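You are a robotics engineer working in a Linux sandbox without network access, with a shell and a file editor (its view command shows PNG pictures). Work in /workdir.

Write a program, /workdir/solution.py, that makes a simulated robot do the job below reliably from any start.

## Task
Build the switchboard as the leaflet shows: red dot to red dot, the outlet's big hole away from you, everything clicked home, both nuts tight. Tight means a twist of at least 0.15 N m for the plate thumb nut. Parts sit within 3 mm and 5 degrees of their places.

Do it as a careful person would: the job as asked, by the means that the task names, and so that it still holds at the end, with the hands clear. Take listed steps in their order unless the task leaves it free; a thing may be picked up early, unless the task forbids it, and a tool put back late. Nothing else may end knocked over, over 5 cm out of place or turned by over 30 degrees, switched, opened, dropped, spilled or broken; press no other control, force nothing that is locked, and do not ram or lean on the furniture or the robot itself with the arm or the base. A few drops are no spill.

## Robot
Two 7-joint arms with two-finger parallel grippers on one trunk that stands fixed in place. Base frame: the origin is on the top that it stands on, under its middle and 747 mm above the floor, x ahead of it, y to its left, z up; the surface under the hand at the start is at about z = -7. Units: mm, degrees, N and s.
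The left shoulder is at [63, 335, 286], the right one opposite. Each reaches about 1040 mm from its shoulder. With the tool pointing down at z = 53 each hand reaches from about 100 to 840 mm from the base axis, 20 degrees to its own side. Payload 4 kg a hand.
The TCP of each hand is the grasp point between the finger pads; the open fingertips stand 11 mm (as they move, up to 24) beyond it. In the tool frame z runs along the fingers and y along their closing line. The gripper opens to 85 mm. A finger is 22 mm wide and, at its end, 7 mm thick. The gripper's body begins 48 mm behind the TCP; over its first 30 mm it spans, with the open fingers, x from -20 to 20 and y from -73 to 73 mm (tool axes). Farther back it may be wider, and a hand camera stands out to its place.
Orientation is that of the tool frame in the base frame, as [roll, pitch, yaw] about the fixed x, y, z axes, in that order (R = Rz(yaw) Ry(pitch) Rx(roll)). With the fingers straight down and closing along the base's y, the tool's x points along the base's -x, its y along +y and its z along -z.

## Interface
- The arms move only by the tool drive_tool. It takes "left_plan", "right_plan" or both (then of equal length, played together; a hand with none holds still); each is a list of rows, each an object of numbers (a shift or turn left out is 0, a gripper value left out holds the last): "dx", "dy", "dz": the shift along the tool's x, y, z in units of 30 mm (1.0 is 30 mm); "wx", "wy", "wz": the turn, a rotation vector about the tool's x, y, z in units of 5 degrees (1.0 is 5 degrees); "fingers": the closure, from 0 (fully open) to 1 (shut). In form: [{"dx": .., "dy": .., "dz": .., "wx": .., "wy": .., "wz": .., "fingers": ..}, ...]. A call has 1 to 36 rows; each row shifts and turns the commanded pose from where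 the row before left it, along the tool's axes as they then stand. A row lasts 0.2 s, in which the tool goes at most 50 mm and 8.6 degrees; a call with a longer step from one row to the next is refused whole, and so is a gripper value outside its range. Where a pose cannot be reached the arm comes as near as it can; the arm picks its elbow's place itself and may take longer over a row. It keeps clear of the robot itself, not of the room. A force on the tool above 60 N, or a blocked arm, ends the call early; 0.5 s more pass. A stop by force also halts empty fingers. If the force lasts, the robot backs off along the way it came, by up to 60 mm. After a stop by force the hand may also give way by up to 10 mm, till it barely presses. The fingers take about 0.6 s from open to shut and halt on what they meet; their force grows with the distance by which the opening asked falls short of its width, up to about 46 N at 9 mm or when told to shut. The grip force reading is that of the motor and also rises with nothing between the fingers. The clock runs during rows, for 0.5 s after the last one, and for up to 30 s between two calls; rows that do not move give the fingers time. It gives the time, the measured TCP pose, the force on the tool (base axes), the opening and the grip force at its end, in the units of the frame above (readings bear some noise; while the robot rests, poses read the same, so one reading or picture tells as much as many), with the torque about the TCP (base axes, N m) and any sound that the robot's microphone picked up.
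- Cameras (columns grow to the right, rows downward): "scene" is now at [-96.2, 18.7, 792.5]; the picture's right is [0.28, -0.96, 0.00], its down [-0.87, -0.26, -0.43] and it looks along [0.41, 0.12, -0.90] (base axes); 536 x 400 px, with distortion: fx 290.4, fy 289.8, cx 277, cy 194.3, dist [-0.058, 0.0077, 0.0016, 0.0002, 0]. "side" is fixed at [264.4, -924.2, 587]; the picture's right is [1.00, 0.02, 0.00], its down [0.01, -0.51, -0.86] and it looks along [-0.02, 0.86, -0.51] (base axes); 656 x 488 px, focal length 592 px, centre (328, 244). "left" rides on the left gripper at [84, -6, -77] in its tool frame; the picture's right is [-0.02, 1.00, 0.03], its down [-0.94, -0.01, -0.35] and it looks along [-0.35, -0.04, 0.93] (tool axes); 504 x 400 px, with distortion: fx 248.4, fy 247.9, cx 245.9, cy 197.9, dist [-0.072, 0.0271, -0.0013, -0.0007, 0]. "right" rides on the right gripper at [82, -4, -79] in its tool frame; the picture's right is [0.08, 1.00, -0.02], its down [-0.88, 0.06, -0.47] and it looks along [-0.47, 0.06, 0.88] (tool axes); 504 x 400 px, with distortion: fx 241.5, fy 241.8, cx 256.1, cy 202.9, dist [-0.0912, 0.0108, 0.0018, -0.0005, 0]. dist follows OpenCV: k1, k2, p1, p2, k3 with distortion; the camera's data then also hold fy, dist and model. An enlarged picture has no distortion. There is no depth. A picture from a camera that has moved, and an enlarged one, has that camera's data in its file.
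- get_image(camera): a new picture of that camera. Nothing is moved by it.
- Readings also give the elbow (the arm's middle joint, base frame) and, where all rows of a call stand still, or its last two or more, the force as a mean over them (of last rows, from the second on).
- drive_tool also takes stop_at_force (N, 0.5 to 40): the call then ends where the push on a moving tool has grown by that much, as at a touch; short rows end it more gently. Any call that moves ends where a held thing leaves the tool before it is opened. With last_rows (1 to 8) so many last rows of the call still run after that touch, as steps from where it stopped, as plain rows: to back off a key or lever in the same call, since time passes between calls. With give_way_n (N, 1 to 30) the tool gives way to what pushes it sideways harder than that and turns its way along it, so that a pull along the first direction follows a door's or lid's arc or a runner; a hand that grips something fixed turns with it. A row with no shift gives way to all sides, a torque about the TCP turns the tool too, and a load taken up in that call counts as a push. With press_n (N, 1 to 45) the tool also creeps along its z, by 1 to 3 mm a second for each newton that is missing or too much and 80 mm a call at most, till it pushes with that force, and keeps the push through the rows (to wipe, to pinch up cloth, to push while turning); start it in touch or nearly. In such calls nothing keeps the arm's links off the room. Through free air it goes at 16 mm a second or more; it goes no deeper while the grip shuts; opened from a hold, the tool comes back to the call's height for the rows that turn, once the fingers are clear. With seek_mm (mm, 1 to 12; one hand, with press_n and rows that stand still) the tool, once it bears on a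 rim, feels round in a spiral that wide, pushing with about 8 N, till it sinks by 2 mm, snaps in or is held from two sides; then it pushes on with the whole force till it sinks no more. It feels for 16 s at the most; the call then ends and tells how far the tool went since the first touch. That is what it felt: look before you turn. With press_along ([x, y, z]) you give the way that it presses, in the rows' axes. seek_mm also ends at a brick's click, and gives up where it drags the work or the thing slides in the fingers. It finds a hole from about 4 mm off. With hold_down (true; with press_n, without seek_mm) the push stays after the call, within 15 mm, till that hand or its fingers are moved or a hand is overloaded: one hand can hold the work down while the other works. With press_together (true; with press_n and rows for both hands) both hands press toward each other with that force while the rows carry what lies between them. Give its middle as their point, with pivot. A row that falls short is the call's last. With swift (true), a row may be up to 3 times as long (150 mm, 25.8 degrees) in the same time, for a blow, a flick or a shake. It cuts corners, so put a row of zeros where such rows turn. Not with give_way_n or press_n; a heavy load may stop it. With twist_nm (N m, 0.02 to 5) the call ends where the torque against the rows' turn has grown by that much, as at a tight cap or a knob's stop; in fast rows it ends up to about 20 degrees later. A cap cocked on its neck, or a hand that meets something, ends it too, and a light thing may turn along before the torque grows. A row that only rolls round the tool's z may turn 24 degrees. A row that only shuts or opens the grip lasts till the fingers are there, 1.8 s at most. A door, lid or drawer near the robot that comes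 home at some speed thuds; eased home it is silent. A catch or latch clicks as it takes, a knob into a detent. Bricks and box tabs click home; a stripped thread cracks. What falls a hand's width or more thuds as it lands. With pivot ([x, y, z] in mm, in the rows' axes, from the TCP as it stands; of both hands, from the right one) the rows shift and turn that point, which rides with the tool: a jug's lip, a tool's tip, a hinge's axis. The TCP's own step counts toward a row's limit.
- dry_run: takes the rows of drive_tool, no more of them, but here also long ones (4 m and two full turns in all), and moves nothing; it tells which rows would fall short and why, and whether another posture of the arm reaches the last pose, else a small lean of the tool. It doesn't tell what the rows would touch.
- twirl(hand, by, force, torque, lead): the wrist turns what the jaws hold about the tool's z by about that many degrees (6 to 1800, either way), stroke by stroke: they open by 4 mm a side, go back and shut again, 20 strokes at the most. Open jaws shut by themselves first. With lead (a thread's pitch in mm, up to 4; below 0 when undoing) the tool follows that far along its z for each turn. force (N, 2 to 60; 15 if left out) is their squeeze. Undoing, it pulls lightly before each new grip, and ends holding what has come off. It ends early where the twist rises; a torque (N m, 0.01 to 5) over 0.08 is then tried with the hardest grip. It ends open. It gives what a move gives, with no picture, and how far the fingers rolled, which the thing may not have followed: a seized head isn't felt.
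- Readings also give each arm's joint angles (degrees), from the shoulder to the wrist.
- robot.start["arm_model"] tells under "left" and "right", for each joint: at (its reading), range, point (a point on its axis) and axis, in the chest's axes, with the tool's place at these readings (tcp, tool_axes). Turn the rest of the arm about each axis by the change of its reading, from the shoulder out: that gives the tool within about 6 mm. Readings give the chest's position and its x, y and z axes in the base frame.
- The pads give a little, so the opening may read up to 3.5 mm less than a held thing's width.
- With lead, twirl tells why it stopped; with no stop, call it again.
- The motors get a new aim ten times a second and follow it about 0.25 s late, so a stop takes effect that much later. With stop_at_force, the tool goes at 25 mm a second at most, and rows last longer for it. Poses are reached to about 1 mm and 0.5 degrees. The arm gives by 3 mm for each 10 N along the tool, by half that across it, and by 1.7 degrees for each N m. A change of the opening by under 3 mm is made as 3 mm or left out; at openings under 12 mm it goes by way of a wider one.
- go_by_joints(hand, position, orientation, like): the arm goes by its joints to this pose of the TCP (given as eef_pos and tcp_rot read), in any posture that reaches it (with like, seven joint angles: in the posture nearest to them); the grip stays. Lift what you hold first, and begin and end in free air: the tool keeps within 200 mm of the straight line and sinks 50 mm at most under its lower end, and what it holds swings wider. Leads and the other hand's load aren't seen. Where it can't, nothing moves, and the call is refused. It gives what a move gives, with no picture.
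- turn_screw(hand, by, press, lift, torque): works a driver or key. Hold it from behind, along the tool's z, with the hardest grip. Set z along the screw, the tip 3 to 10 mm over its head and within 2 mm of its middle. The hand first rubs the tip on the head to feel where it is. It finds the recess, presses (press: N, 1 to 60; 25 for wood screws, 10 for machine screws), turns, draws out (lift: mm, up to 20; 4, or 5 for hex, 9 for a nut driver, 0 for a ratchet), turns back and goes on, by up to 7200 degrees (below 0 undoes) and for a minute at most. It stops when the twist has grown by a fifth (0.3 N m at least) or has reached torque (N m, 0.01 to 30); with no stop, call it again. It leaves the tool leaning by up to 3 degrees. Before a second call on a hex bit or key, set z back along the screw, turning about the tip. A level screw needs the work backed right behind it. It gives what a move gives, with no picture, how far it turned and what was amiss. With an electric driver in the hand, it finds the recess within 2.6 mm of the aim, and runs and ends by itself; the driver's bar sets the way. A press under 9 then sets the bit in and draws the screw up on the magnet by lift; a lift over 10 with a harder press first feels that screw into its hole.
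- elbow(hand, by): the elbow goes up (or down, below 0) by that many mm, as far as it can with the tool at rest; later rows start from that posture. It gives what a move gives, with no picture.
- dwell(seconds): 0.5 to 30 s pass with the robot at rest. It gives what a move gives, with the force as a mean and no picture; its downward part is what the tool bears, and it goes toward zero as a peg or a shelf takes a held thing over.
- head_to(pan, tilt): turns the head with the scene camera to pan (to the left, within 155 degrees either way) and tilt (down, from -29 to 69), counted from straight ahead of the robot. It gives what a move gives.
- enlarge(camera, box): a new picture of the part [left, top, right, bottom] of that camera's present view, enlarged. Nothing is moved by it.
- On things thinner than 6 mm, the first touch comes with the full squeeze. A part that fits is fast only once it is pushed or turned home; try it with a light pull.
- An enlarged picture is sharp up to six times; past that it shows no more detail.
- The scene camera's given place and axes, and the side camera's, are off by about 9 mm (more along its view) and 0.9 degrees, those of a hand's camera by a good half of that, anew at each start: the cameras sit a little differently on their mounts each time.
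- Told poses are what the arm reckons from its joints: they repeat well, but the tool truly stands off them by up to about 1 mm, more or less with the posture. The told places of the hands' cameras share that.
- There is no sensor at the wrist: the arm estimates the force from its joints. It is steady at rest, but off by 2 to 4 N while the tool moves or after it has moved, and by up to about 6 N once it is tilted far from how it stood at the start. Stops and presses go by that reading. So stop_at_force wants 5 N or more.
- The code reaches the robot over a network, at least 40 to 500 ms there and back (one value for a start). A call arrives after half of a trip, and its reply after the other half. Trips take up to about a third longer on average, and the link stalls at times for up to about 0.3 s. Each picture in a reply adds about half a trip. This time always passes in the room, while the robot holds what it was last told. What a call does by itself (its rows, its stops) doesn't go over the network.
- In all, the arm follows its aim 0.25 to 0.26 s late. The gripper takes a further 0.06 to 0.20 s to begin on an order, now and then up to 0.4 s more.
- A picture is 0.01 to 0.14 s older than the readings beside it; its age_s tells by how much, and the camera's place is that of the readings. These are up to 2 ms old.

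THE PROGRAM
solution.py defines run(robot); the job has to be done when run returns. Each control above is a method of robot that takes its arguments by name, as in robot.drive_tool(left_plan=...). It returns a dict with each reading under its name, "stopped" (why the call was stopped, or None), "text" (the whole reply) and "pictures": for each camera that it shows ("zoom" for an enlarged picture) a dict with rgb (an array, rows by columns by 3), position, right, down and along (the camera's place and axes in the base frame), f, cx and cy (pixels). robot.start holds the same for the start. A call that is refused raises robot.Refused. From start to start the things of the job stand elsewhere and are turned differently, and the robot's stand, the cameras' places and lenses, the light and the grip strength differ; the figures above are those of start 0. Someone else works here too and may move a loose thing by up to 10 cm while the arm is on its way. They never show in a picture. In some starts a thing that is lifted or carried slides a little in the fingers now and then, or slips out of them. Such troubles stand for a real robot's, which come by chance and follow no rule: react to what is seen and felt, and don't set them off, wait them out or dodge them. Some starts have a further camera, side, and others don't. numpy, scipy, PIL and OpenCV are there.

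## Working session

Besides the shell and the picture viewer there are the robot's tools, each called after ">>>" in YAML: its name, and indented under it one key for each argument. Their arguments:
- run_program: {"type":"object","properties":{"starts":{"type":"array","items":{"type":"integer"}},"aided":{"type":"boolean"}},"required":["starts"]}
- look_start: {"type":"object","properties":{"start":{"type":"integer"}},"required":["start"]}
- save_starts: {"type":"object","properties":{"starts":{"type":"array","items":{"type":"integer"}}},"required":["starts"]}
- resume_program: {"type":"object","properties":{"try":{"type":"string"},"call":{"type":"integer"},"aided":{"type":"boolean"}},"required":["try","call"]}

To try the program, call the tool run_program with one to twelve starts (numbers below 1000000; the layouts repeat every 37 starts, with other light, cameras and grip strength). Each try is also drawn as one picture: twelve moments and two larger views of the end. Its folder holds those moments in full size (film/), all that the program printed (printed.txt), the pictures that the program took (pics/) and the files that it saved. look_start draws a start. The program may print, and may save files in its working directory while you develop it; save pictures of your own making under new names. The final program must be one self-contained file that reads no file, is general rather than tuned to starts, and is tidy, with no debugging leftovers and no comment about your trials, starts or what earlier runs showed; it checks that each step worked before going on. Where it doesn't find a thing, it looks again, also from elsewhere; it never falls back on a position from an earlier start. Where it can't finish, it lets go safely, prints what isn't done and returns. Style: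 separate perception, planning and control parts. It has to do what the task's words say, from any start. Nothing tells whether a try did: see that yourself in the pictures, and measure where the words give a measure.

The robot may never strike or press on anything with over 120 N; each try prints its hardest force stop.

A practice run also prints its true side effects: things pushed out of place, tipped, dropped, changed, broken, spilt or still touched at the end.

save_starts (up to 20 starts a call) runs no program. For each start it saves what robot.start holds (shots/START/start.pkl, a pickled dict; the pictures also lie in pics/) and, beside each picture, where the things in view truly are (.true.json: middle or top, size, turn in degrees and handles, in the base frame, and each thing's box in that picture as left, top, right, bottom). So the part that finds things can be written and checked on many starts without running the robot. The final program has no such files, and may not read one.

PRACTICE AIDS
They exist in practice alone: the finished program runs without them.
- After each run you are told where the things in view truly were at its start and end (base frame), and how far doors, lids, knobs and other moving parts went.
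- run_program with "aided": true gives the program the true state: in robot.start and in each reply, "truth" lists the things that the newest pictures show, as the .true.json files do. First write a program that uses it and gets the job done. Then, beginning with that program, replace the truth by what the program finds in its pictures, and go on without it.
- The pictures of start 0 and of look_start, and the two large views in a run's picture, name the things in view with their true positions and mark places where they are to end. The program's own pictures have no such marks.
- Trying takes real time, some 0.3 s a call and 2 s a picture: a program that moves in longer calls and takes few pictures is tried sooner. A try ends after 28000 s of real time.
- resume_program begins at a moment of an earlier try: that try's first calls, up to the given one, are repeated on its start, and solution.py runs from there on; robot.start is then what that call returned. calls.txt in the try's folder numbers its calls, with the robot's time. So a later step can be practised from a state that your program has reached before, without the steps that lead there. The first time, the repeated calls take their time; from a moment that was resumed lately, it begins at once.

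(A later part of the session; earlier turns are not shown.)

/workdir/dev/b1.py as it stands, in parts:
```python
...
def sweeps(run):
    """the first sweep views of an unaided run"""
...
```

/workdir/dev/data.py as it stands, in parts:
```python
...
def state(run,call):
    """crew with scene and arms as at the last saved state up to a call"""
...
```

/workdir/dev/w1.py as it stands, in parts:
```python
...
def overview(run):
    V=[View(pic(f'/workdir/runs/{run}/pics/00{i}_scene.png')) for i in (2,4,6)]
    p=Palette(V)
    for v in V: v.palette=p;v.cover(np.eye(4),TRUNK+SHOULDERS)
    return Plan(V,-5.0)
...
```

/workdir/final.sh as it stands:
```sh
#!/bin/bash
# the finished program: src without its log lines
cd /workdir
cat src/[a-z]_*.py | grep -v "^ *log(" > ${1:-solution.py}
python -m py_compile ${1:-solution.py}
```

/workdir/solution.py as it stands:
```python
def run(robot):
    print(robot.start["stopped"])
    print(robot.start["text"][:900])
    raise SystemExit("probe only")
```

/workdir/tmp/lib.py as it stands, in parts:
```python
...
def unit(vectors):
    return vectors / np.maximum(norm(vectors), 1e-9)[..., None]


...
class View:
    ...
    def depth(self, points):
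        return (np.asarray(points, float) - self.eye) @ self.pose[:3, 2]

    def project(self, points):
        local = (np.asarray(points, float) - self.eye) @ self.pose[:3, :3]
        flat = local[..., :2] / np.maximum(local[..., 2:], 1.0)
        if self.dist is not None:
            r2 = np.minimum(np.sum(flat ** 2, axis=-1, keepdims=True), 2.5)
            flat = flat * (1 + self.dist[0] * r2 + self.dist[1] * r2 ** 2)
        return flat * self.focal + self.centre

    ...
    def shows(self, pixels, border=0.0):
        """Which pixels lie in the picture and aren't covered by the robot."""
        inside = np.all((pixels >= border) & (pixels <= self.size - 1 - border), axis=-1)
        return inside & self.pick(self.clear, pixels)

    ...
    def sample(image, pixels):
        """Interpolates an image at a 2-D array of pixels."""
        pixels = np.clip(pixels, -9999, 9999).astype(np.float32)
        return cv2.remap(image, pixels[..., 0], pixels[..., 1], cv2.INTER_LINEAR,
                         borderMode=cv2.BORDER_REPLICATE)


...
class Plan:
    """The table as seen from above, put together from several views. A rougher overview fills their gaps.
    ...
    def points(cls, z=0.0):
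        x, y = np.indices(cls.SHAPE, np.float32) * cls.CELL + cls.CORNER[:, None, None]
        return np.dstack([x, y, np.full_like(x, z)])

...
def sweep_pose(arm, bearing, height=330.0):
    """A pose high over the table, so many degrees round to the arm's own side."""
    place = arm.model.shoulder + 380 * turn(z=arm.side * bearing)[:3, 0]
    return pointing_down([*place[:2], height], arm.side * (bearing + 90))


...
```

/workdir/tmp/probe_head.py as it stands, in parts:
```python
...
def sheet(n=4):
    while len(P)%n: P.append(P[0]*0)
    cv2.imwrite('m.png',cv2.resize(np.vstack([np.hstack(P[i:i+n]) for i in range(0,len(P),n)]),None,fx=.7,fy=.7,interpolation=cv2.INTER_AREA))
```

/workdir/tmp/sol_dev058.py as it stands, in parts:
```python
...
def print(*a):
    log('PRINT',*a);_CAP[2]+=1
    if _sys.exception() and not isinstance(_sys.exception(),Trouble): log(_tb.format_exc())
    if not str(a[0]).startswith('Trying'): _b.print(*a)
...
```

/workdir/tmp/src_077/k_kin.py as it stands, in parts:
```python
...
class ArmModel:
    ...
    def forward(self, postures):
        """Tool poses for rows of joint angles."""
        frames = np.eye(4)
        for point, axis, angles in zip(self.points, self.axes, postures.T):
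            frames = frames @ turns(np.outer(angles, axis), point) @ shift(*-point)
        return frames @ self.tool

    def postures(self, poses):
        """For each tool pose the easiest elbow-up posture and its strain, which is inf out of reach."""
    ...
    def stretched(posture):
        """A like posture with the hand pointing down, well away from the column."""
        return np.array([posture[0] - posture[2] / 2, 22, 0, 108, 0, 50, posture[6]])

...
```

```bash
cd /workdir && export OMP_NUM_THREADS=1 && ./final.sh && cat > dev/b6.py <<'E'
from b1 import *
ims=[]
for run in sys.argv[1:]:
    V=sweeps(run)[0]
    x,y=np.meshgrid(np.arange(1200,-800,-4.),np.arange(1600,-200,-4.),indexing='ij')
    pts=np.dstack([x,y,0*x-747]);acc=np.zeros((*x.shape,3));w=np.zeros(x.shape)
    for v in V[:6]:
        px=v.project(pts);ww=v.shows(px,1)*unit(v.eye-pts)[...,2]**30*(v.depth(pts)>10)
        acc+=v.sample(v.rgb,px)*ww[...,None];w+=ww
    im=(acc/(w[...,None]+1e-30)*1.5).clip(0,255).astype(np.uint8)[...,::-1].copy()
    for yy in range(0,1600,200): cv2.line(im,((1600-yy)//4,0),((1600-yy)//4,14),(0,255,255));cv2.putText(im,str(yy),((1600-yy)//4-12,26),0,0.35,(0,255,255))
    O=overview(run);h=cv2.convexHull(Plan.points()[O.top][::9,:2])[:,0]
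    cv2.polylines(im,[np.c_[(1600-h[:,1])/4,(1200-h[:,0])/4].astype(np.int32)],True,(255,255,0))
    cv2.circle(im,((1600-335)//4,(1200-63)//4),(380+75)//4,(0,0,255))
    ims.append(im)
sheet(ims,4)
E
cd dev && python b6.py 077_start71 077_start73 077_start127 077_start604
```

```text
Traceback (most recent call last):
  File "/workdir/dev/b6.py", line 12, in <module>
    O=overview(run);h=cv2.convexHull(Plan.points()[O.top][::9,:2])[:,0]
                      ~~~~~~~~~~~~~~^^^^^^^^^^^^^^^^^^^^^^^^^^^^^^
cv2.error: OpenCV(4.12.0) /io/opencv/modules/imgproc/src/convhull.cpp:143: error: (-215:Assertion failed) total >= 0 && (depth == CV_32F || depth == CV_32S) in function 'convexHull'
```

View /workdir/tmp/m.png

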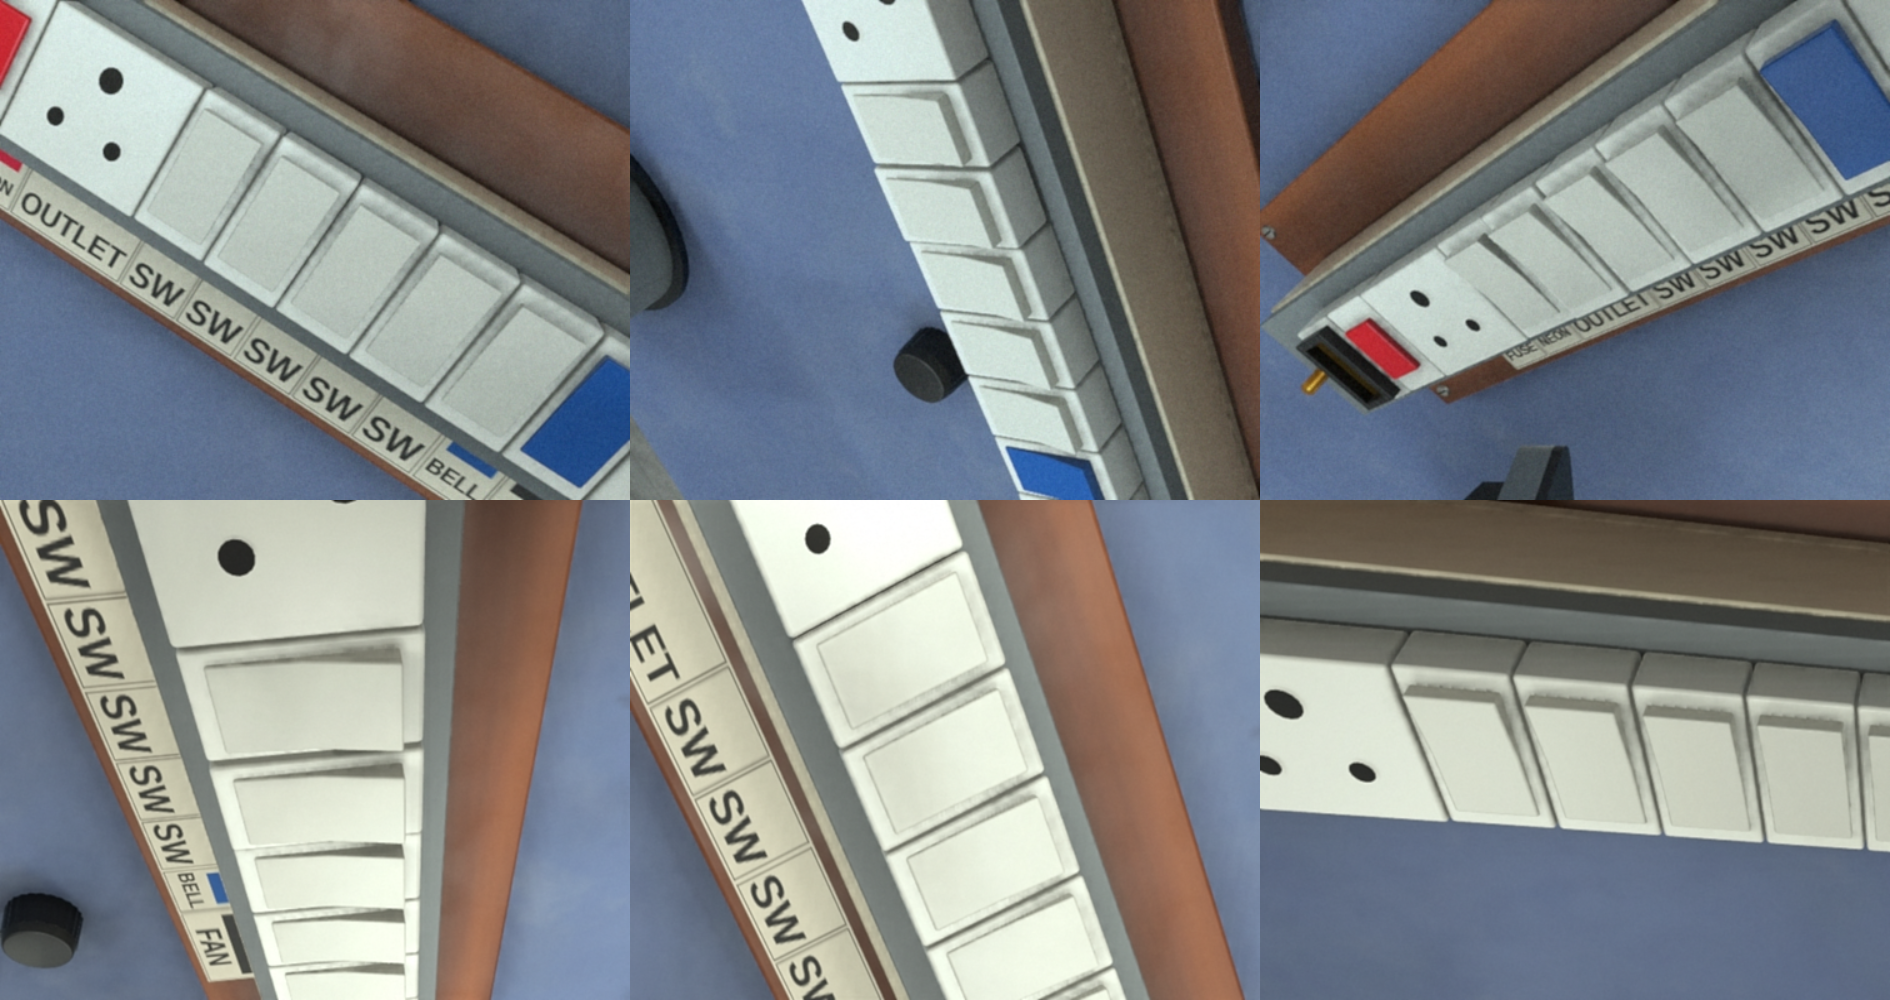

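```bash
cd /workdir/dev && export OMP_NUM_THREADS=1 && sed -i 's/Plan.points()\[O.top\]\[::9,:2\])/Plan.points()[O.top][::9,:2].astype(np.float32).copy())/' b6.py && python b6.py 077_start71 077_start73 077_start127 077_start604
```

```text
(no output)
```

View /workdir/tmp/m.png

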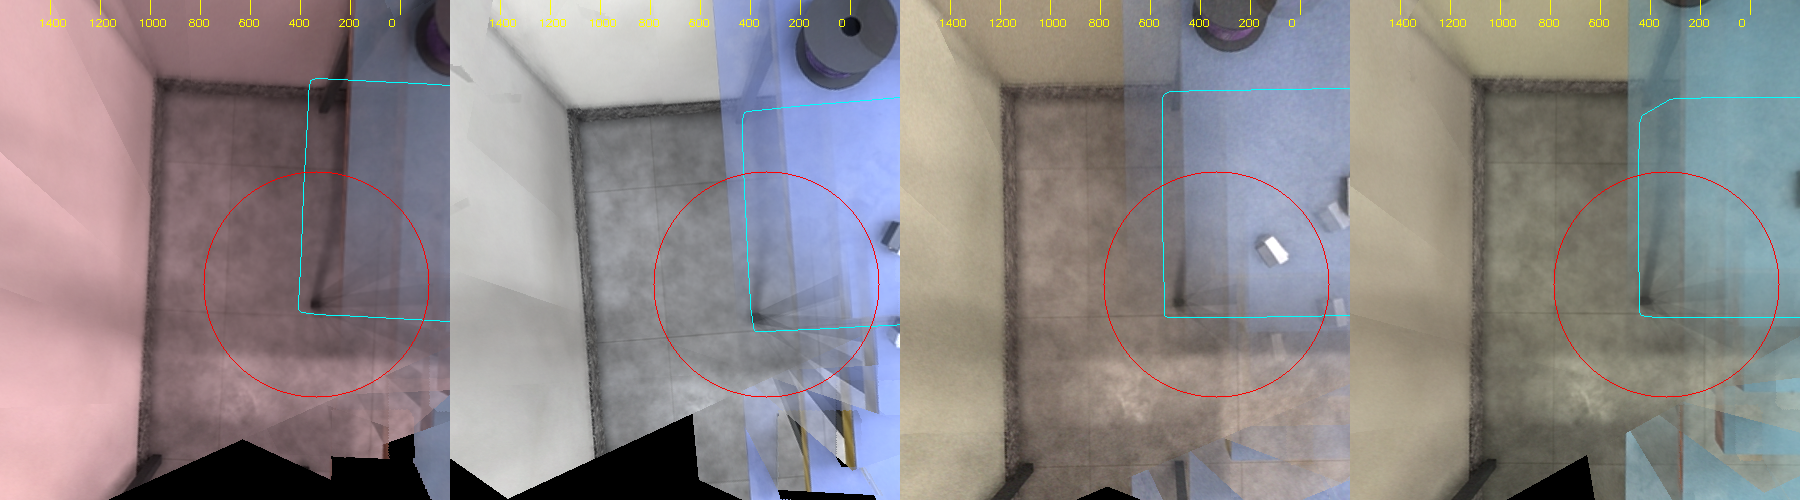

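```bash
cd /workdir && sed -n '/def stretched/,/^$/p;/def tucked/,/^$/p' src/k_kin.py && cat > dev/b7.py <<'E'
from data import *
c=state('079_start71',400);a=c.arms[0];m=a.model
q=m.postures(sweep_pose(a,90)[None])[0][0];s=m.stretched(q);print(q,s,m.forward(s[None])[0][:3,3])
E
cd dev && OMP_NUM_THREADS=1 python b7.py
```

```text
    def stretched(posture):
        """A like posture with the hand pointing down, well away from the column."""
        return np.array([posture[0] - posture[2] / 2, 22, 0, 108, 0, 50, posture[6]])

    def tucked(behind):
        """A posture with the hand near the column, just ahead of the gap between that and the post, or behind it."""
        return np.array([150 if behind else 40, -15, 0, 115, 0, 80, -90])

[-90.     9.79   0.    91.36  -0.01  78.85 -89.99] [-90.    22.     0.   108.     0.    50.   -89.99] [ 61.43 728.64 164.24]
```

```bash
cd /workdir && ./final.sh && cp solution.py tmp/final_081.py && rm -rf tmp/src_081 && cp -r src tmp/src_081 && wc -l solution.py && awk 'length>120' solution.py | head; python dev/unused.py solution.py; grep -n "open(\|pickle\|truth\|imwrite\|imread" solution.py
```

```text
2832 solution.py
def run 2817
undefined set()
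```

>>> run_program:
  starts: [108,220,1110,1111,1113,1114,1116,1117,1118,1119,1120,1121]

```text
start 108: the program ran to its end; ended at 2216 s after 991 calls; force stops 0; side effects: none; picture: runs/081_start108/film.png
truly, at the start (base frame, mm): module grid middle [404.0, -104.0, 5.0], turned -86.0 degrees; face plate middle [383.0, -534.0, 5.0], turned -91.0 degrees; fuse module middle [126.0, -241.0, 3.0], turned -154.0 degrees; indicator module middle [380.0, -846.0, 3.0], turned -17.0 degrees; outlet module middle [6.0, -738.0, 7.0], turned 176.0 degrees; switch module middle [486.0, -130.0, 3.0], turned 49.0 degrees; switch module middle [282.0, 194.0, 3.0], turned 56.0 degrees; switch module middle [264.0, -663.0, 3.0], turned -164.0 degrees; switch module middle [33.0, -239.0, 3.0], turned 16.0 degrees; switch module middle [99.0, 41.0, 3.0], turned -7.0 degrees; bell push module middle [215.0, -81.0, 3.0], turned -91.0 degrees; fan regulator module middle [96.0, -551.0, 13.0], turned -164.0 degrees; fuse carrier middle [466.0, -584.0, -1.0], turned 99.0 degrees; regulator cap middle [76.0, -411.0, 0.0], turned 65.0 degrees; plate thumb nut middle [174.0, -383.0, 0.0], turned 34.0 degrees; plate thumb nut middle [244.0, 3.0, 0.0], turned -143.0 degrees
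truly, at the end (base frame, mm): module grid middle [261.0, -323.0, 44.0], turned -92.0 degrees; face plate middle [261.0, -323.0, 53.0], turned 88.0 degrees; fuse module middle [266.0, -185.0, 50.0], turned -92.0 degrees; indicator module middle [266.0, -210.0, 49.0], turned 88.0 degrees; outlet module middle [264.0, -248.0, 48.0], turned -92.0 degrees; switch module middle [262.0, -311.0, 50.0], turned -92.0 degrees; switch module middle [259.0, -386.0, 50.0], turned -92.0 degrees; switch module middle [261.0, -336.0, 50.0], turned -92.0 degrees; switch module middle [263.0, -286.0, 50.0], turned -92.0 degrees; switch module middle [260.0, -361.0, 50.0], turned -92.0 degrees; bell push module middle [258.0, -411.0, 50.0], turned -92.0 degrees; fan regulator module middle [257.0, -449.0, 53.0], turned -92.0 degrees; fuse carrier middle [266.0, -185.0, 76.0], turned 88.0 degrees; regulator cap middle [257.0, -449.0, 72.0], turned 54.0 degrees; plate thumb nut middle [256.0, -502.0, 66.0], turned 129.0 degrees; plate thumb nut middle [268.0, -143.0, 66.0], turned 151.0 degrees
The switchboard is built.

start 220: the program ran to its end; ended at 2173 s after 1048 calls; force stops 0; side effects: none; picture: runs/081_start220/film.png
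truly, at the start (base frame, mm): module grid middle [681.0, 407.0, 7.0], turned 55.0 degrees; face plate middle [313.0, -121.0, 4.0], turned -119.0 degrees; fuse module middle [87.0, -121.0, 6.0], turned 23.0 degrees; indicator module middle [508.0, 477.0, 6.0], turned -55.0 degrees; outlet module middle [263.0, 474.0, 10.0], turned 92.0 degrees; switch module middle [279.0, 336.0, 6.0], turned -37.0 degrees; switch module middle [260.0, 281.0, 6.0], turned -29.0 degrees; switch module middle [690.0, 582.0, 6.0], turned -162.0 degrees; switch module middle [71.0, 112.0, 6.0], turned 151.0 degrees; switch module middle [623.0, 525.0, 6.0], turned 46.0 degrees; bell push module middle [193.0, 213.0, 6.0], turned 26.0 degrees; fan regulator module middle [-105.0, 1.0, 15.0], turned -87.0 degrees; fuse carrier middle [95.0, -2.0, 2.0], turned -168.0 degrees; regulator cap middle [641.0, 706.0, 2.0], turned 87.0 degrees; plate thumb nut middle [315.0, 37.0, 2.0], turned 41.0 degrees; plate thumb nut middle [54.0, 228.0, 2.0], turned -67.0 degrees
truly, at the end (base frame, mm): module grid middle [379.0, 239.0, 46.0], turned -130.0 degrees; face plate middle [379.0, 239.0, 55.0], turned -130.0 degrees; fuse module middle [466.0, 342.0, 52.0], turned -130.0 degrees; indicator module middle [450.0, 324.0, 51.0], turned -130.0 degrees; outlet module middle [426.0, 295.0, 50.0], turned -130.0 degrees; switch module middle [387.0, 248.0, 52.0], turned -130.0 degrees; switch module middle [403.0, 267.0, 52.0], turned -130.0 degrees; switch module middle [340.0, 191.0, 52.0], turned -130.0 degrees; switch module middle [371.0, 229.0, 52.0], turned -130.0 degrees; switch module middle [356.0, 210.0, 52.0], turned -129.0 degrees; bell push module middle [324.0, 172.0, 52.0],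 turned -130.0 degrees; fan regulator module middle [301.0, 144.0, 55.0], turned -130.0 degrees; fuse carrier middle [466.0, 342.0, 77.0], turned -130.0 degrees; regulator cap middle [301.0, 144.0, 74.0], turned -73.0 degrees; plate thumb nut middle [490.0, 374.0, 67.0], turned 34.0 degrees; plate thumb nut middle [266.0, 103.0, 67.0], turned 117.0 degrees
Trying again: the nut isn't where it was.
The switchboard is built.

start 1110: the program ran to its end; ended at 2366 s after 1086 calls; force stops 0; side effects: none; picture: runs/081_start1110/film.png
truly, at the start (base frame, mm): module grid middle [398.0, 291.0, 7.0], turned -84.0 degrees; face plate middle [507.0, -232.0, 3.0], turned -86.0 degrees; fuse module middle [347.0, -274.0, 5.0], turned -163.0 degrees; indicator module middle [8.0, 158.0, 5.0], turned 34.0 degrees; outlet module middle [194.0, 594.0, 8.0], turned 123.0 degrees; switch module middle [258.0, 395.0, 5.0], turned 170.0 degrees; switch module middle [295.0, 465.0, 5.0], turned 169.0 degrees; switch module middle [164.0, 242.0, 5.0], turned -48.0 degrees; switch module middle [121.0, 524.0, 5.0], turned 70.0 degrees; switch module middle [418.0, -401.0, 5.0], turned 13.0 degrees; bell push module middle [345.0, -388.0, 5.0], turned 84.0 degrees; fan regulator module middle [280.0, -197.0, 14.0], turned 50.0 degrees; fuse carrier middle [194.0, -285.0, 0.0], turned 66.0 degrees; regulator cap middle [269.0, -283.0, 1.0], turned 23.0 degrees; plate thumb nut middle [211.0, 310.0, 1.0], turned 32.0 degrees; plate thumb nut middle [125.0, -137.0, 1.0], turned -67.0 degrees
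truly, at the end (base frame, mm): module grid middle [283.0, 61.0, 44.0], turned -84.0 degrees; face plate middle [283.0, 61.0, 52.0], turned -84.0 degrees; fuse module middle [269.0, 191.0, 49.0], turned -84.0 degrees; indicator module middle [272.0, 167.0, 49.0], turned 96.0 degrees; outlet module middle [275.0, 132.0, 47.0], turned -84.0 degrees; switch module middle [282.0, 73.0, 49.0], turned -84.0 degrees; switch module middle [284.0, 49.0, 49.0], turned -83.0 degrees; switch module middle [280.0, 97.0, 49.0], turned -84.0 degrees; switch module middle [290.0, 2.0, 49.0], turned -84.0 degrees; switch module middle [287.0, 26.0, 49.0], turned -84.0 degrees; bell push module middle [293.0, -21.0, 49.0], turned -84.0 degrees; fan regulator module middle [296.0, -57.0, 52.0], turned 96.0 degrees; fuse carrier middle [269.0, 191.0, 73.0], turned 97.0 degrees; regulator cap middle [296.0, -57.0, 70.0], turned 15.0 degrees; plate thumb nut middle [264.0, 230.0, 64.0], turned -24.0 degrees; plate thumb nut middle [302.0, -107.0, 64.0], turned -142.0 degrees
Trying again: the fingers didn't get the switch.
Trying again: the switch slipped in the right hand.
The switchboard is built.

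start 1111: the program ran to its end; ended at 2242 s after 984 calls; force stops 0; side effects: none; picture: runs/081_start1111/film.png
truly, at the start (base frame, mm): module grid middle [441.0, 146.0, 2.0], turned 105.0 degrees; face plate middle [477.0, -331.0, 4.0], turned -95.0 degrees; fuse module middle [212.0, 130.0, 1.0], turned -81.0 degrees; indicator module middle [338.0, -553.0, 1.0], turned -10.0 degrees; outlet module middle [245.0, 311.0, 5.0], turned 178.0 degrees; switch module middle [45.0, 97.0, 1.0], turned -63.0 degrees; switch module middle [160.0, 240.0, 1.0], turned 164.0 degrees; switch module middle [208.0, -487.0, 1.0], turned 61.0 degrees; switch module middle [188.0, -112.0, 1.0], turned -21.0 degrees; switch module middle [390.0, -509.0, 1.0], turned 87.0 degrees; bell push module middle [103.0, -485.0, 1.0], turned 148.0 degrees; fan regulator module middle [303.0, -435.0, 10.0], turned 122.0 degrees; fuse carrier middle [399.0, -335.0, -3.0], turned 117.0 degrees; regulator cap middle [351.0, 177.0, -2.0], turned -171.0 degrees; plate thumb nut middle [137.0, -48.0, -2.0], turned -32.0 degrees; plate thumb nut middle [292.0, -368.0, -2.0], turned 17.0 degrees
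truly, at the end (base frame, mm): module grid middle [318.0, -113.0, 38.0], turned -84.0 degrees; face plate middle [318.0, -114.0, 45.0], turned -84.0 degrees; fuse module middle [305.0, 8.0, 43.0], turned -84.0 degrees; indicator module middle [307.0, -14.0, 42.0], turned -84.0 degrees; outlet module middle [311.0, -47.0, 41.0], turned -84.0 degrees; switch module middle [317.0, -102.0, 43.0], turned -84.0 degrees; switch module middle [324.0, -169.0, 43.0], turned -84.0 degrees; switch module middle [319.0, -124.0, 43.0], turned -84.0 degrees; switch module middle [315.0, -80.0, 43.0], turned -84.0 degrees; switch module middle [322.0, -147.0, 43.0], turned -84.0 degrees; bell push module middle [326.0, -191.0, 43.0], turned -84.0 degrees; fan regulator module middle [330.0, -224.0, 46.0], turned -84.0 degrees; fuse carrier middle [305.0, 8.0, 65.0], turned 96.0 degrees; regulator cap middle [330.0, -224.0, 63.0], turned 81.0 degrees; plate thumb nut middle [300.0, 45.0, 57.0], turned 6.0 degrees; plate thumb nut middle [335.0, -272.0, 57.0], turned 80.0 degrees
Trying again: the bell push isn't where it was.
The switchboard is built.

start 1113: the program ran to its end; ended at 2110 s after 987 calls; force stops 0; side effects: none; picture: runs/081_start1113/film.png
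truly, at the start (base frame, mm): module grid middle [440.0, 345.0, 9.0], turned -95.0 degrees; face plate middle [400.0, -112.0, 7.0], turned 86.0 degrees; fuse module middle [268.0, -120.0, 7.0], turned -86.0 degrees; indicator module middle [520.0, 391.0, 7.0], turned -64.0 degrees; outlet module middle [150.0, -281.0, 11.0], turned -134.0 degrees; switch module middle [170.0, 138.0, 7.0], turned -105.0 degrees; switch module middle [265.0, 491.0, 7.0], turned 138.0 degrees; switch module middle [311.0, 614.0, 7.0], turned -115.0 degrees; switch module middle [290.0, 427.0, 7.0], turned 101.0 degrees; switch module middle [159.0, 410.0, 7.0], turned 73.0 degrees; bell push module middle [386.0, -344.0, 7.0], turned 147.0 degrees; fan regulator module middle [158.0, 550.0, 17.0], turned 166.0 degrees; fuse carrier middle [106.0, 186.0, 3.0], turned 23.0 degrees; regulator cap middle [144.0, -137.0, 4.0], turned -77.0 degrees; plate thumb nut middle [95.0, 44.0, 4.0], turned -167.0 degrees; plate thumb nut middle [269.0, -258.0, 4.0], turned 138.0 degrees
truly, at the end (base frame, mm): module grid middle [292.0, 169.0, 48.0], turned -97.0 degrees; face plate middle [292.0, 169.0, 57.0], turned 83.0 degrees; fuse module middle [309.0, 305.0, 54.0], turned -97.0 degrees; indicator module middle [306.0, 281.0, 53.0], turned -97.0 degrees; outlet module middle [301.0, 244.0, 51.0], turned -97.0 degrees; switch module middle [297.0, 206.0, 54.0], turned -97.0 degrees; switch module middle [291.0, 157.0, 54.0], turned -97.0 degrees; switch module middle [288.0, 132.0, 54.0], turned -97.0 degrees; switch module middle [294.0, 182.0, 54.0], turned -96.0 degrees; switch module middle [285.0, 107.0, 54.0], turned -97.0 degrees; bell push module middle [282.0, 83.0, 54.0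], turned -96.0 degrees; fan regulator module middle [278.0, 46.0, 57.0], turned 83.0 degrees; fuse carrier middle [309.0, 305.0, 79.0], turned 83.0 degrees; regulator cap middle [278.0, 46.0, 76.0], turned -87.0 degrees; plate thumb nut middle [312.0, 345.0, 69.0], turned 143.0 degrees; plate thumb nut middle [270.0, -8.0, 69.0], turned 99.0 degrees
The switchboard is built.

start 1114: the program ran to its end; ended at 2071 s after 970 calls; force stops 0; side effects: none; picture: runs/081_start1114/film.png
truly, at the start (base frame, mm): module grid middle [476.0, 125.0, 6.0], turned 83.0 degrees; face plate middle [518.0, -555.0, 6.0], turned 99.0 degrees; fuse module middle [329.0, -499.0, 8.0], turned 10.0 degrees; indicator module middle [364.0, 52.0, 8.0], turned -95.0 degrees; outlet module middle [126.0, -24.0, 11.0], turned 104.0 degrees; switch module middle [78.0, 116.0, 8.0], turned -125.0 degrees; switch module middle [196.0, 124.0, 8.0], turned -1.0 degrees; switch module middle [126.0, 187.0, 8.0], turned -168.0 degrees; switch module middle [282.0, -580.0, 8.0], turned -123.0 degrees; switch module middle [411.0, -177.0, 8.0], turned -3.0 degrees; bell push module middle [362.0, 190.0, 8.0], turned 29.0 degrees; fan regulator module middle [196.0, -501.0, 17.0], turned -10.0 degrees; fuse carrier middle [228.0, -576.0, 3.0], turned 17.0 degrees; regulator cap middle [318.0, -624.0, 4.0], turned -1.0 degrees; plate thumb nut middle [184.0, -262.0, 4.0], turned -87.0 degrees; plate thumb nut middle [187.0, -165.0, 4.0], turned -117.0 degrees
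truly, at the end (base frame, mm): module grid middle [323.0, -210.0, 48.0], turned -85.0 degrees; face plate middle [323.0, -210.0, 56.0], turned 95.0 degrees; fuse module middle [311.0, -75.0, 54.0], turned 95.0 degrees; indicator module middle [314.0, -100.0, 53.0], turned -85.0 degrees; outlet module middle [317.0, -136.0, 51.0], turned -85.0 degrees; switch module middle [327.0, -247.0, 54.0], turned -85.0 degrees; switch module middle [322.0, -198.0, 54.0], turned -85.0 degrees; switch module middle [329.0, -271.0, 54.0], turned -85.0 degrees; switch module middle [324.0, -222.0, 53.0], turned -85.0 degrees; switch module middle [320.0, -173.0, 54.0], turned -85.0 degrees; bell push module middle [331.0, -296.0, 54.0], turned -85.0 degrees; fan regulator module middle [334.0, -332.0, 57.0], turned -85.0 degrees; fuse carrier middle [311.0, -75.0, 78.0], turned 95.0 degrees; regulator cap middle [334.0, -332.0, 75.0], turned -35.0 degrees; plate thumb nut middle [338.0, -384.0, 69.0], turned 8.0 degrees; plate thumb nut middle [307.0, -34.0, 69.0], turned 142.0 degrees
Trying again: the fuse slipped in the right hand.
The switchboard is built.

start 1116: the program ran to its end; ended at 2539 s after 1047 calls; force stops 0; side effects: none; picture: runs/081_start1116/film.png
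truly, at the start (base frame, mm): module grid middle [447.0, 230.0, 6.0], turned -87.0 degrees; face plate middle [440.0, -206.0, 6.0], turned -109.0 degrees; fuse module middle [480.0, -445.0, 4.0], turned 175.0 degrees; indicator module middle [563.0, -182.0, 4.0], turned -167.0 degrees; outlet module middle [126.0, 412.0, 8.0], turned -47.0 degrees; switch module middle [100.0, -179.0, 4.0], turned 71.0 degrees; switch module middle [216.0, 356.0, 4.0], turned 14.0 degrees; switch module middle [188.0, -464.0, 4.0], turned -39.0 degrees; switch module middle [290.0, 515.0, 4.0], turned -69.0 degrees; switch module middle [183.0, 454.0, 4.0], turned -127.0 degrees; bell push module middle [145.0, 136.0, 4.0], turned 85.0 degrees; fan regulator module middle [168.0, -44.0, 14.0], turned 101.0 degrees; fuse carrier middle [182.0, -237.0, 0.0], turned 150.0 degrees; regulator cap middle [159.0, 268.0, 0.0], turned 88.0 degrees; plate thumb nut middle [325.0, 327.0, 0.0], turned 2.0 degrees; plate thumb nut middle [220.0, -326.0, 0.0], turned 145.0 degrees
truly, at the end (base frame, mm): module grid middle [300.0, 31.0, 46.0], turned -92.0 degrees; face plate middle [300.0, 32.0, 54.0], turned -92.0 degrees; fuse module middle [305.0, 171.0, 52.0], turned -92.0 degrees; indicator module middle [304.0, 146.0, 51.0], turned -91.0 degrees; outlet module middle [303.0, 108.0, 49.0], turned -92.0 degrees; switch module middle [302.0, 70.0, 52.0], turned -92.0 degrees; switch module middle [299.0, -32.0, 52.0], turned -92.0 degrees; switch module middle [300.0, -7.0, 52.0], turned -92.0 degrees; switch module middle [300.0, 19.0, 52.0], turned -92.0 degrees; switch module middle [301.0, 44.0, 52.0], turned -92.0 degrees; bell push module middle [297.0, -57.0, 52.0], turned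 -91.0 degrees; fan regulator module middle [297.0, -95.0, 55.0], turned 88.0 degrees; fuse carrier middle [305.0, 171.0, 77.0], turned -92.0 degrees; regulator cap middle [297.0, -95.0, 74.0], turned 170.0 degrees; plate thumb nut middle [306.0, 213.0, 67.0], turned -27.0 degrees; plate thumb nut middle [294.0, -150.0, 67.0], turned -130.0 degrees
Trying again: the fingers met something beside the outlet.
Trying again: the nut slipped in the left hand.
The switchboard is built.

start 1117: the program ran to its end; ended at 2440 s after 942 calls; force stops 0; side effects: none; picture: runs/081_start1117/film.png
truly, at the start (base frame, mm): module grid middle [407.0, -290.0, 8.0], turned 100.0 degrees; face plate middle [397.0, 139.0, 8.0], turned 84.0 degrees; fuse module middle [25.0, -415.0, 6.0], turned 74.0 degrees; indicator module middle [294.0, 424.0, 6.0], turned -71.0 degrees; outlet module middle [115.0, -203.0, 10.0], turned 75.0 degrees; switch module middle [485.0, -298.0, 6.0], turned -87.0 degrees; switch module middle [268.0, 232.0, 6.0], turned 112.0 degrees; switch module middle [281.0, -456.0, 6.0], turned 32.0 degrees; switch module middle [252.0, 337.0, 6.0], turned -96.0 degrees; switch module middle [161.0, 320.0, 6.0], turned -174.0 degrees; bell push module middle [333.0, -556.0, 6.0], turned -168.0 degrees; fan regulator module middle [18.0, 149.0, 15.0], turned 132.0 degrees; fuse carrier middle [154.0, -110.0, 2.0], turned 67.0 degrees; regulator cap middle [186.0, 208.0, 2.0], turned 38.0 degrees; plate thumb nut middle [131.0, 28.0, 2.0], turned -68.0 degrees; plate thumb nut middle [181.0, -312.0, 2.0], turned 110.0 degrees
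truly, at the end (base frame, mm): module grid middle [275.0, -75.0, 47.0], turned -87.0 degrees; face plate middle [275.0, -75.0, 55.0], turned 93.0 degrees; fuse module middle [267.0, 61.0, 53.0], turned 93.0 degrees; indicator module middle [268.0, 37.0, 52.0], turned 94.0 degrees; outlet module middle [270.0, -1.0, 50.0], turned -86.0 degrees; switch module middle [274.0, -62.0, 53.0], turned -87.0 degrees; switch module middle [273.0, -38.0, 52.0], turned -86.0 degrees; switch module middle [276.0, -87.0, 53.0], turned -86.0 degrees; switch module middle [279.0, -136.0, 52.0], turned -87.0 degrees; switch module middle [277.0, -112.0, 52.0], turned -86.0 degrees; bell push module middle [280.0, -161.0, 52.0], turned -87.0 degrees; fan regulator module middle [282.0, -198.0, 55.0], turned -87.0 degrees; fuse carrier middle [267.0, 62.0, 77.0], turned 92.0 degrees; regulator cap middle [282.0, -198.0, 74.0], turned 61.0 degrees; plate thumb nut middle [264.0, 103.0, 68.0], turned 13.0 degrees; plate thumb nut middle [286.0, -251.0, 68.0], turned -99.0 degrees
The switchboard is built.

start 1118: the program ran to its end; ended at 2296 s after 985 calls; force stops 0; side effects: none; picture: runs/081_start1118/film.png
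truly, at the start (base frame, mm): module grid middle [480.0, 34.0, 6.0], turned 104.0 degrees; face plate middle [513.0, -456.0, 6.0], turned 106.0 degrees; fuse module middle [375.0, -555.0, 4.0], turned 120.0 degrees; indicator module middle [363.0, -727.0, 4.0], turned 86.0 degrees; outlet module middle [235.0, -225.0, 7.0], turned 179.0 degrees; switch module middle [226.0, 22.0, 4.0], turned 71.0 degrees; switch module middle [196.0, -328.0, 4.0], turned -24.0 degrees; switch module middle [24.0, 143.0, 4.0], turned 33.0 degrees; switch module middle [363.0, 21.0, 4.0], turned 114.0 degrees; switch module middle [220.0, 226.0, 4.0], turned 14.0 degrees; bell push module middle [281.0, 95.0, 4.0], turned 169.0 degrees; fan regulator module middle [93.0, -9.0, 13.0], turned 10.0 degrees; fuse carrier middle [567.0, -395.0, -1.0], turned 160.0 degrees; regulator cap middle [371.0, -485.0, 0.0], turned 42.0 degrees; plate thumb nut middle [123.0, -391.0, 0.0], turned -44.0 degrees; plate thumb nut middle [143.0, -233.0, 0.0], turned 133.0 degrees
truly, at the end (base frame, mm): module grid middle [337.0, -228.0, 45.0], turned -84.0 degrees; face plate middle [338.0, -228.0, 54.0], turned 96.0 degrees; fuse module middle [322.0, -89.0, 51.0], turned 96.0 degrees; indicator module middle [325.0, -114.0, 50.0], turned -84.0 degrees; outlet module middle [329.0, -152.0, 49.0], turned -84.0 degrees; switch module middle [336.0, -215.0, 51.0], turned -84.0 degrees; switch module middle [333.0, -190.0, 51.0], turned -84.0 degrees; switch module middle [345.0, -291.0, 51.0], turned -83.0 degrees; switch module middle [339.0, -240.0, 51.0], turned -84.0 degrees; switch module middle [342.0, -265.0, 51.0], turned -84.0 degrees; bell push module middle [347.0, -316.0, 51.0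], turned -84.0 degrees; fan regulator module middle [351.0, -354.0, 54.0], turned -84.0 degrees; fuse carrier middle [322.0, -89.0, 77.0], turned -84.0 degrees; regulator cap middle [351.0, -354.0, 73.0], turned 22.0 degrees; plate thumb nut middle [358.0, -408.0, 67.0], turned 134.0 degrees; plate thumb nut middle [318.0, -47.0, 67.0], turned 46.0 degrees
The switchboard is built.

start 1119: the program ran to its end; ended at 2389 s after 1003 calls; force stops 0; side effects: none; picture: runs/081_start1119/film.png
truly, at the start (base frame, mm): module grid middle [449.0, 275.0, 7.0], turned -95.0 degrees; face plate middle [492.0, -286.0, -3.0], turned 90.0 degrees; fuse module middle [196.0, 37.0, 4.0], turned 154.0 degrees; indicator module middle [100.0, 19.0, 4.0], turned -52.0 degrees; outlet module middle [303.0, 323.0, 7.0], turned 37.0 degrees; switch module middle [180.0, -385.0, 4.0], turned -137.0 degrees; switch module middle [217.0, 227.0, 4.0], turned 106.0 degrees; switch module middle [393.0, 359.0, 4.0], turned 24.0 degrees; switch module middle [373.0, 598.0, 4.0], turned -9.0 degrees; switch module middle [58.0, -148.0, 4.0], turned 120.0 degrees; bell push module middle [198.0, 438.0, 4.0], turned 104.0 degrees; fan regulator module middle [250.0, -151.0, 12.0], turned 123.0 degrees; fuse carrier middle [452.0, 32.0, 0.0], turned -117.0 degrees; regulator cap middle [300.0, 497.0, 0.0], turned -59.0 degrees; plate thumb nut middle [146.0, -89.0, 0.0], turned 160.0 degrees; plate thumb nut middle [139.0, 198.0, 0.0], turned 84.0 degrees
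truly, at the end (base frame, mm): module grid middle [283.0, 86.0, 40.0], turned -97.0 degrees; face plate middle [283.0, 86.0, 48.0], turned -97.0 degrees; fuse module middle [298.0, 208.0, 45.0], turned -97.0 degrees; indicator module middle [296.0, 186.0, 44.0], turned -97.0 degrees; outlet module middle [291.0, 153.0, 43.0], turned -97.0 degrees; switch module middle [280.0, 53.0, 45.0], turned -97.0 degrees; switch module middle [288.0, 119.0, 45.0], turned -97.0 degrees; switch module middle [285.0, 97.0, 45.0], turned -97.0 degrees; switch module middle [277.0, 31.0, 45.0], turned -97.0 degrees; switch module middle [282.0, 75.0, 45.0], turned -97.0 degrees; bell push module middle [274.0, 9.0, 45.0], turned -97.0 degrees; fan regulator module middle [270.0, -25.0, 48.0], turned 83.0 degrees; fuse carrier middle [298.0, 208.0, 68.0], turned -97.0 degrees; regulator cap middle [270.0, -25.0, 65.0], turned 164.0 degrees; plate thumb nut middle [264.0, -72.0, 59.0], turned 157.0 degrees; plate thumb nut middle [301.0, 245.0, 59.0], turned 58.0 degrees
The switchboard is built.

start 1120: the program ran to its end; ended at 2463 s after 1093 calls; force stops 0; side effects: none; picture: runs/081_start1120/film.png
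truly, at the start (base frame, mm): module grid middle [449.0, -152.0, 5.0], turned 94.0 degrees; face plate middle [463.0, 271.0, 0.0], turned -78.0 degrees; fuse module middle [195.0, -347.0, 1.0], turned -68.0 degrees; indicator module middle [351.0, -343.0, 1.0], turned -70.0 degrees; outlet module middle [218.0, -42.0, 5.0], turned 86.0 degrees; switch module middle [303.0, -465.0, 1.0], turned -167.0 degrees; switch module middle [272.0, -234.0, 1.0], turned -1.0 degrees; switch module middle [373.0, 185.0, 1.0], turned -114.0 degrees; switch module middle [362.0, 258.0, 1.0], turned -12.0 degrees; switch module middle [305.0, 278.0, 1.0], turned 20.0 degrees; bell push module middle [241.0, 453.0, 1.0], turned -54.0 degrees; fan regulator module middle [303.0, 521.0, 10.0], turned 175.0 degrees; fuse carrier middle [158.0, -143.0, -2.0], turned -69.0 degrees; regulator cap middle [243.0, 271.0, -2.0], turned 132.0 degrees; plate thumb nut middle [83.0, -258.0, -2.0], turned 165.0 degrees; plate thumb nut middle [174.0, 82.0, -2.0], turned -158.0 degrees
truly, at the end (base frame, mm): module grid middle [290.0, 48.0, 37.0], turned -85.0 degrees; face plate middle [290.0, 49.0, 44.0], turned -85.0 degrees; fuse module middle [280.0, 167.0, 42.0], turned -85.0 degrees; indicator module middle [282.0, 146.0, 42.0], turned -85.0 degrees; outlet module middle [284.0, 113.0, 40.0], turned -85.0 degrees; switch module middle [293.0, 16.0, 42.0], turned -85.0 degrees; switch module middle [291.0, 38.0, 42.0], turned -85.0 degrees; switch module middle [288.0, 81.0, 42.0], turned -85.0 degrees; switch module middle [289.0, 59.0, 42.0], turned -85.0 degrees; switch module middle [295.0, -6.0, 42.0], turned -85.0 degrees; bell push module middle [297.0, -27.0, 42.0], turned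 -85.0 degrees; fan regulator module middle [300.0, -60.0, 45.0], turned 95.0 degrees; fuse carrier middle [280.0, 167.0, 64.0], turned -85.0 degrees; regulator cap middle [300.0, -60.0, 61.0], turned 127.0 degrees; plate thumb nut middle [304.0, -105.0, 56.0], turned 140.0 degrees; plate thumb nut middle [276.0, 204.0, 56.0], turned -56.0 degrees
Trying again: the fuse isn't where it was.
Trying again: the switch slipped in the left hand.
The switchboard is built.

start 1121: the program ran to its end; ended at 2391 s after 1048 calls; force stops 0; side effects: none; picture: runs/081_start1121/film.png
truly, at the start (base frame, mm): module grid middle [424.0, 163.0, 5.0], turned -101.0 degrees; face plate middle [379.0, -240.0, 5.0], turned -104.0 degrees; fuse module middle [161.0, 261.0, 2.0], turned -137.0 degrees; indicator module middle [478.0, -201.0, 2.0], turned 173.0 degrees; outlet module middle [262.0, -451.0, 6.0], turned -17.0 degrees; switch module middle [135.0, -478.0, 2.0], turned 159.0 degrees; switch module middle [215.0, 390.0, 2.0], turned -118.0 degrees; switch module middle [349.0, 232.0, 2.0], turned 76.0 degrees; switch module middle [183.0, -297.0, 2.0], turned -51.0 degrees; switch module middle [549.0, 175.0, 2.0], turned -65.0 degrees; bell push module middle [160.0, 5.0, 2.0], turned 37.0 degrees; fan regulator module middle [264.0, 485.0, 11.0], turned -28.0 degrees; fuse carrier middle [135.0, -77.0, -2.0], turned -127.0 degrees; regulator cap middle [198.0, -430.0, -1.0], turned -117.0 degrees; plate thumb nut middle [97.0, 112.0, -1.0], turned -66.0 degrees; plate thumb nut middle [259.0, -348.0, -1.0], turned 159.0 degrees
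truly, at the end (base frame, mm): module grid middle [255.0, -30.0, 42.0], turned -96.0 degrees; face plate middle [255.0, -31.0, 51.0], turned -96.0 degrees; fuse module middle [269.0, 104.0, 48.0], turned -96.0 degrees; indicator module middle [266.0, 79.0, 47.0], turned -96.0 degrees; outlet module middle [262.0, 43.0, 46.0], turned -96.0 degrees; switch module middle [251.0, -67.0, 48.0], turned -95.0 degrees; switch module middle [249.0, -91.0, 48.0], turned -96.0 degrees; switch module middle [259.0, 6.0, 48.0], turned -96.0 degrees; switch module middle [257.0, -18.0, 48.0], turned -96.0 degrees; switch module middle [254.0, -42.0, 48.0], turned -96.0 degrees; bell push module middle [247.0, -115.0, 48.0], turned -96.0 degrees; fan regulator module middle [243.0, -152.0, 51.0], turned 84.0 degrees; fuse carrier middle [269.0, 104.0, 73.0], turned -96.0 degrees; regulator cap middle [243.0, -152.0, 70.0], turned -127.0 degrees; plate thumb nut middle [273.0, 144.0, 63.0], turned 118.0 degrees; plate thumb nut middle [238.0, -204.0, 63.0], turned -18.0 degrees
Trying again: the switch isn't where it was.
Trying again: the nut slipped in the left hand.
The switchboard is built.
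```

```bash
cd /workdir && ls runs/081_start108/film | tail -5; python - <<'E'
import cv2, glob, numpy as np
ims=[]
for d in sorted(glob.glob('runs/081_*')):
    fs = sorted(glob.glob(d+'/pics/*_zoom.png'),key=lambda f:int(f.split('/')[-1].split('_')[0]))
    for f in (fs[-7],fs[-6],fs[-2],fs[-1]):
        im=cv2.resize(cv2.imread(f),(230,183),interpolation=cv2.INTER_AREA); cv2.putText(im,d.split('start')[1],(3,14),0,0.5,(0,255,255),1); ims.append(im)
cv2.imwrite('tmp/m.png',np.vstack([np.hstack(ims[i:i+8]) for i in range(0,len(ims),8)]))
E
```

```text
07_901s.png
08_1111s.png
09_1447s.png
10_1797s.png
11_2216s.png
```

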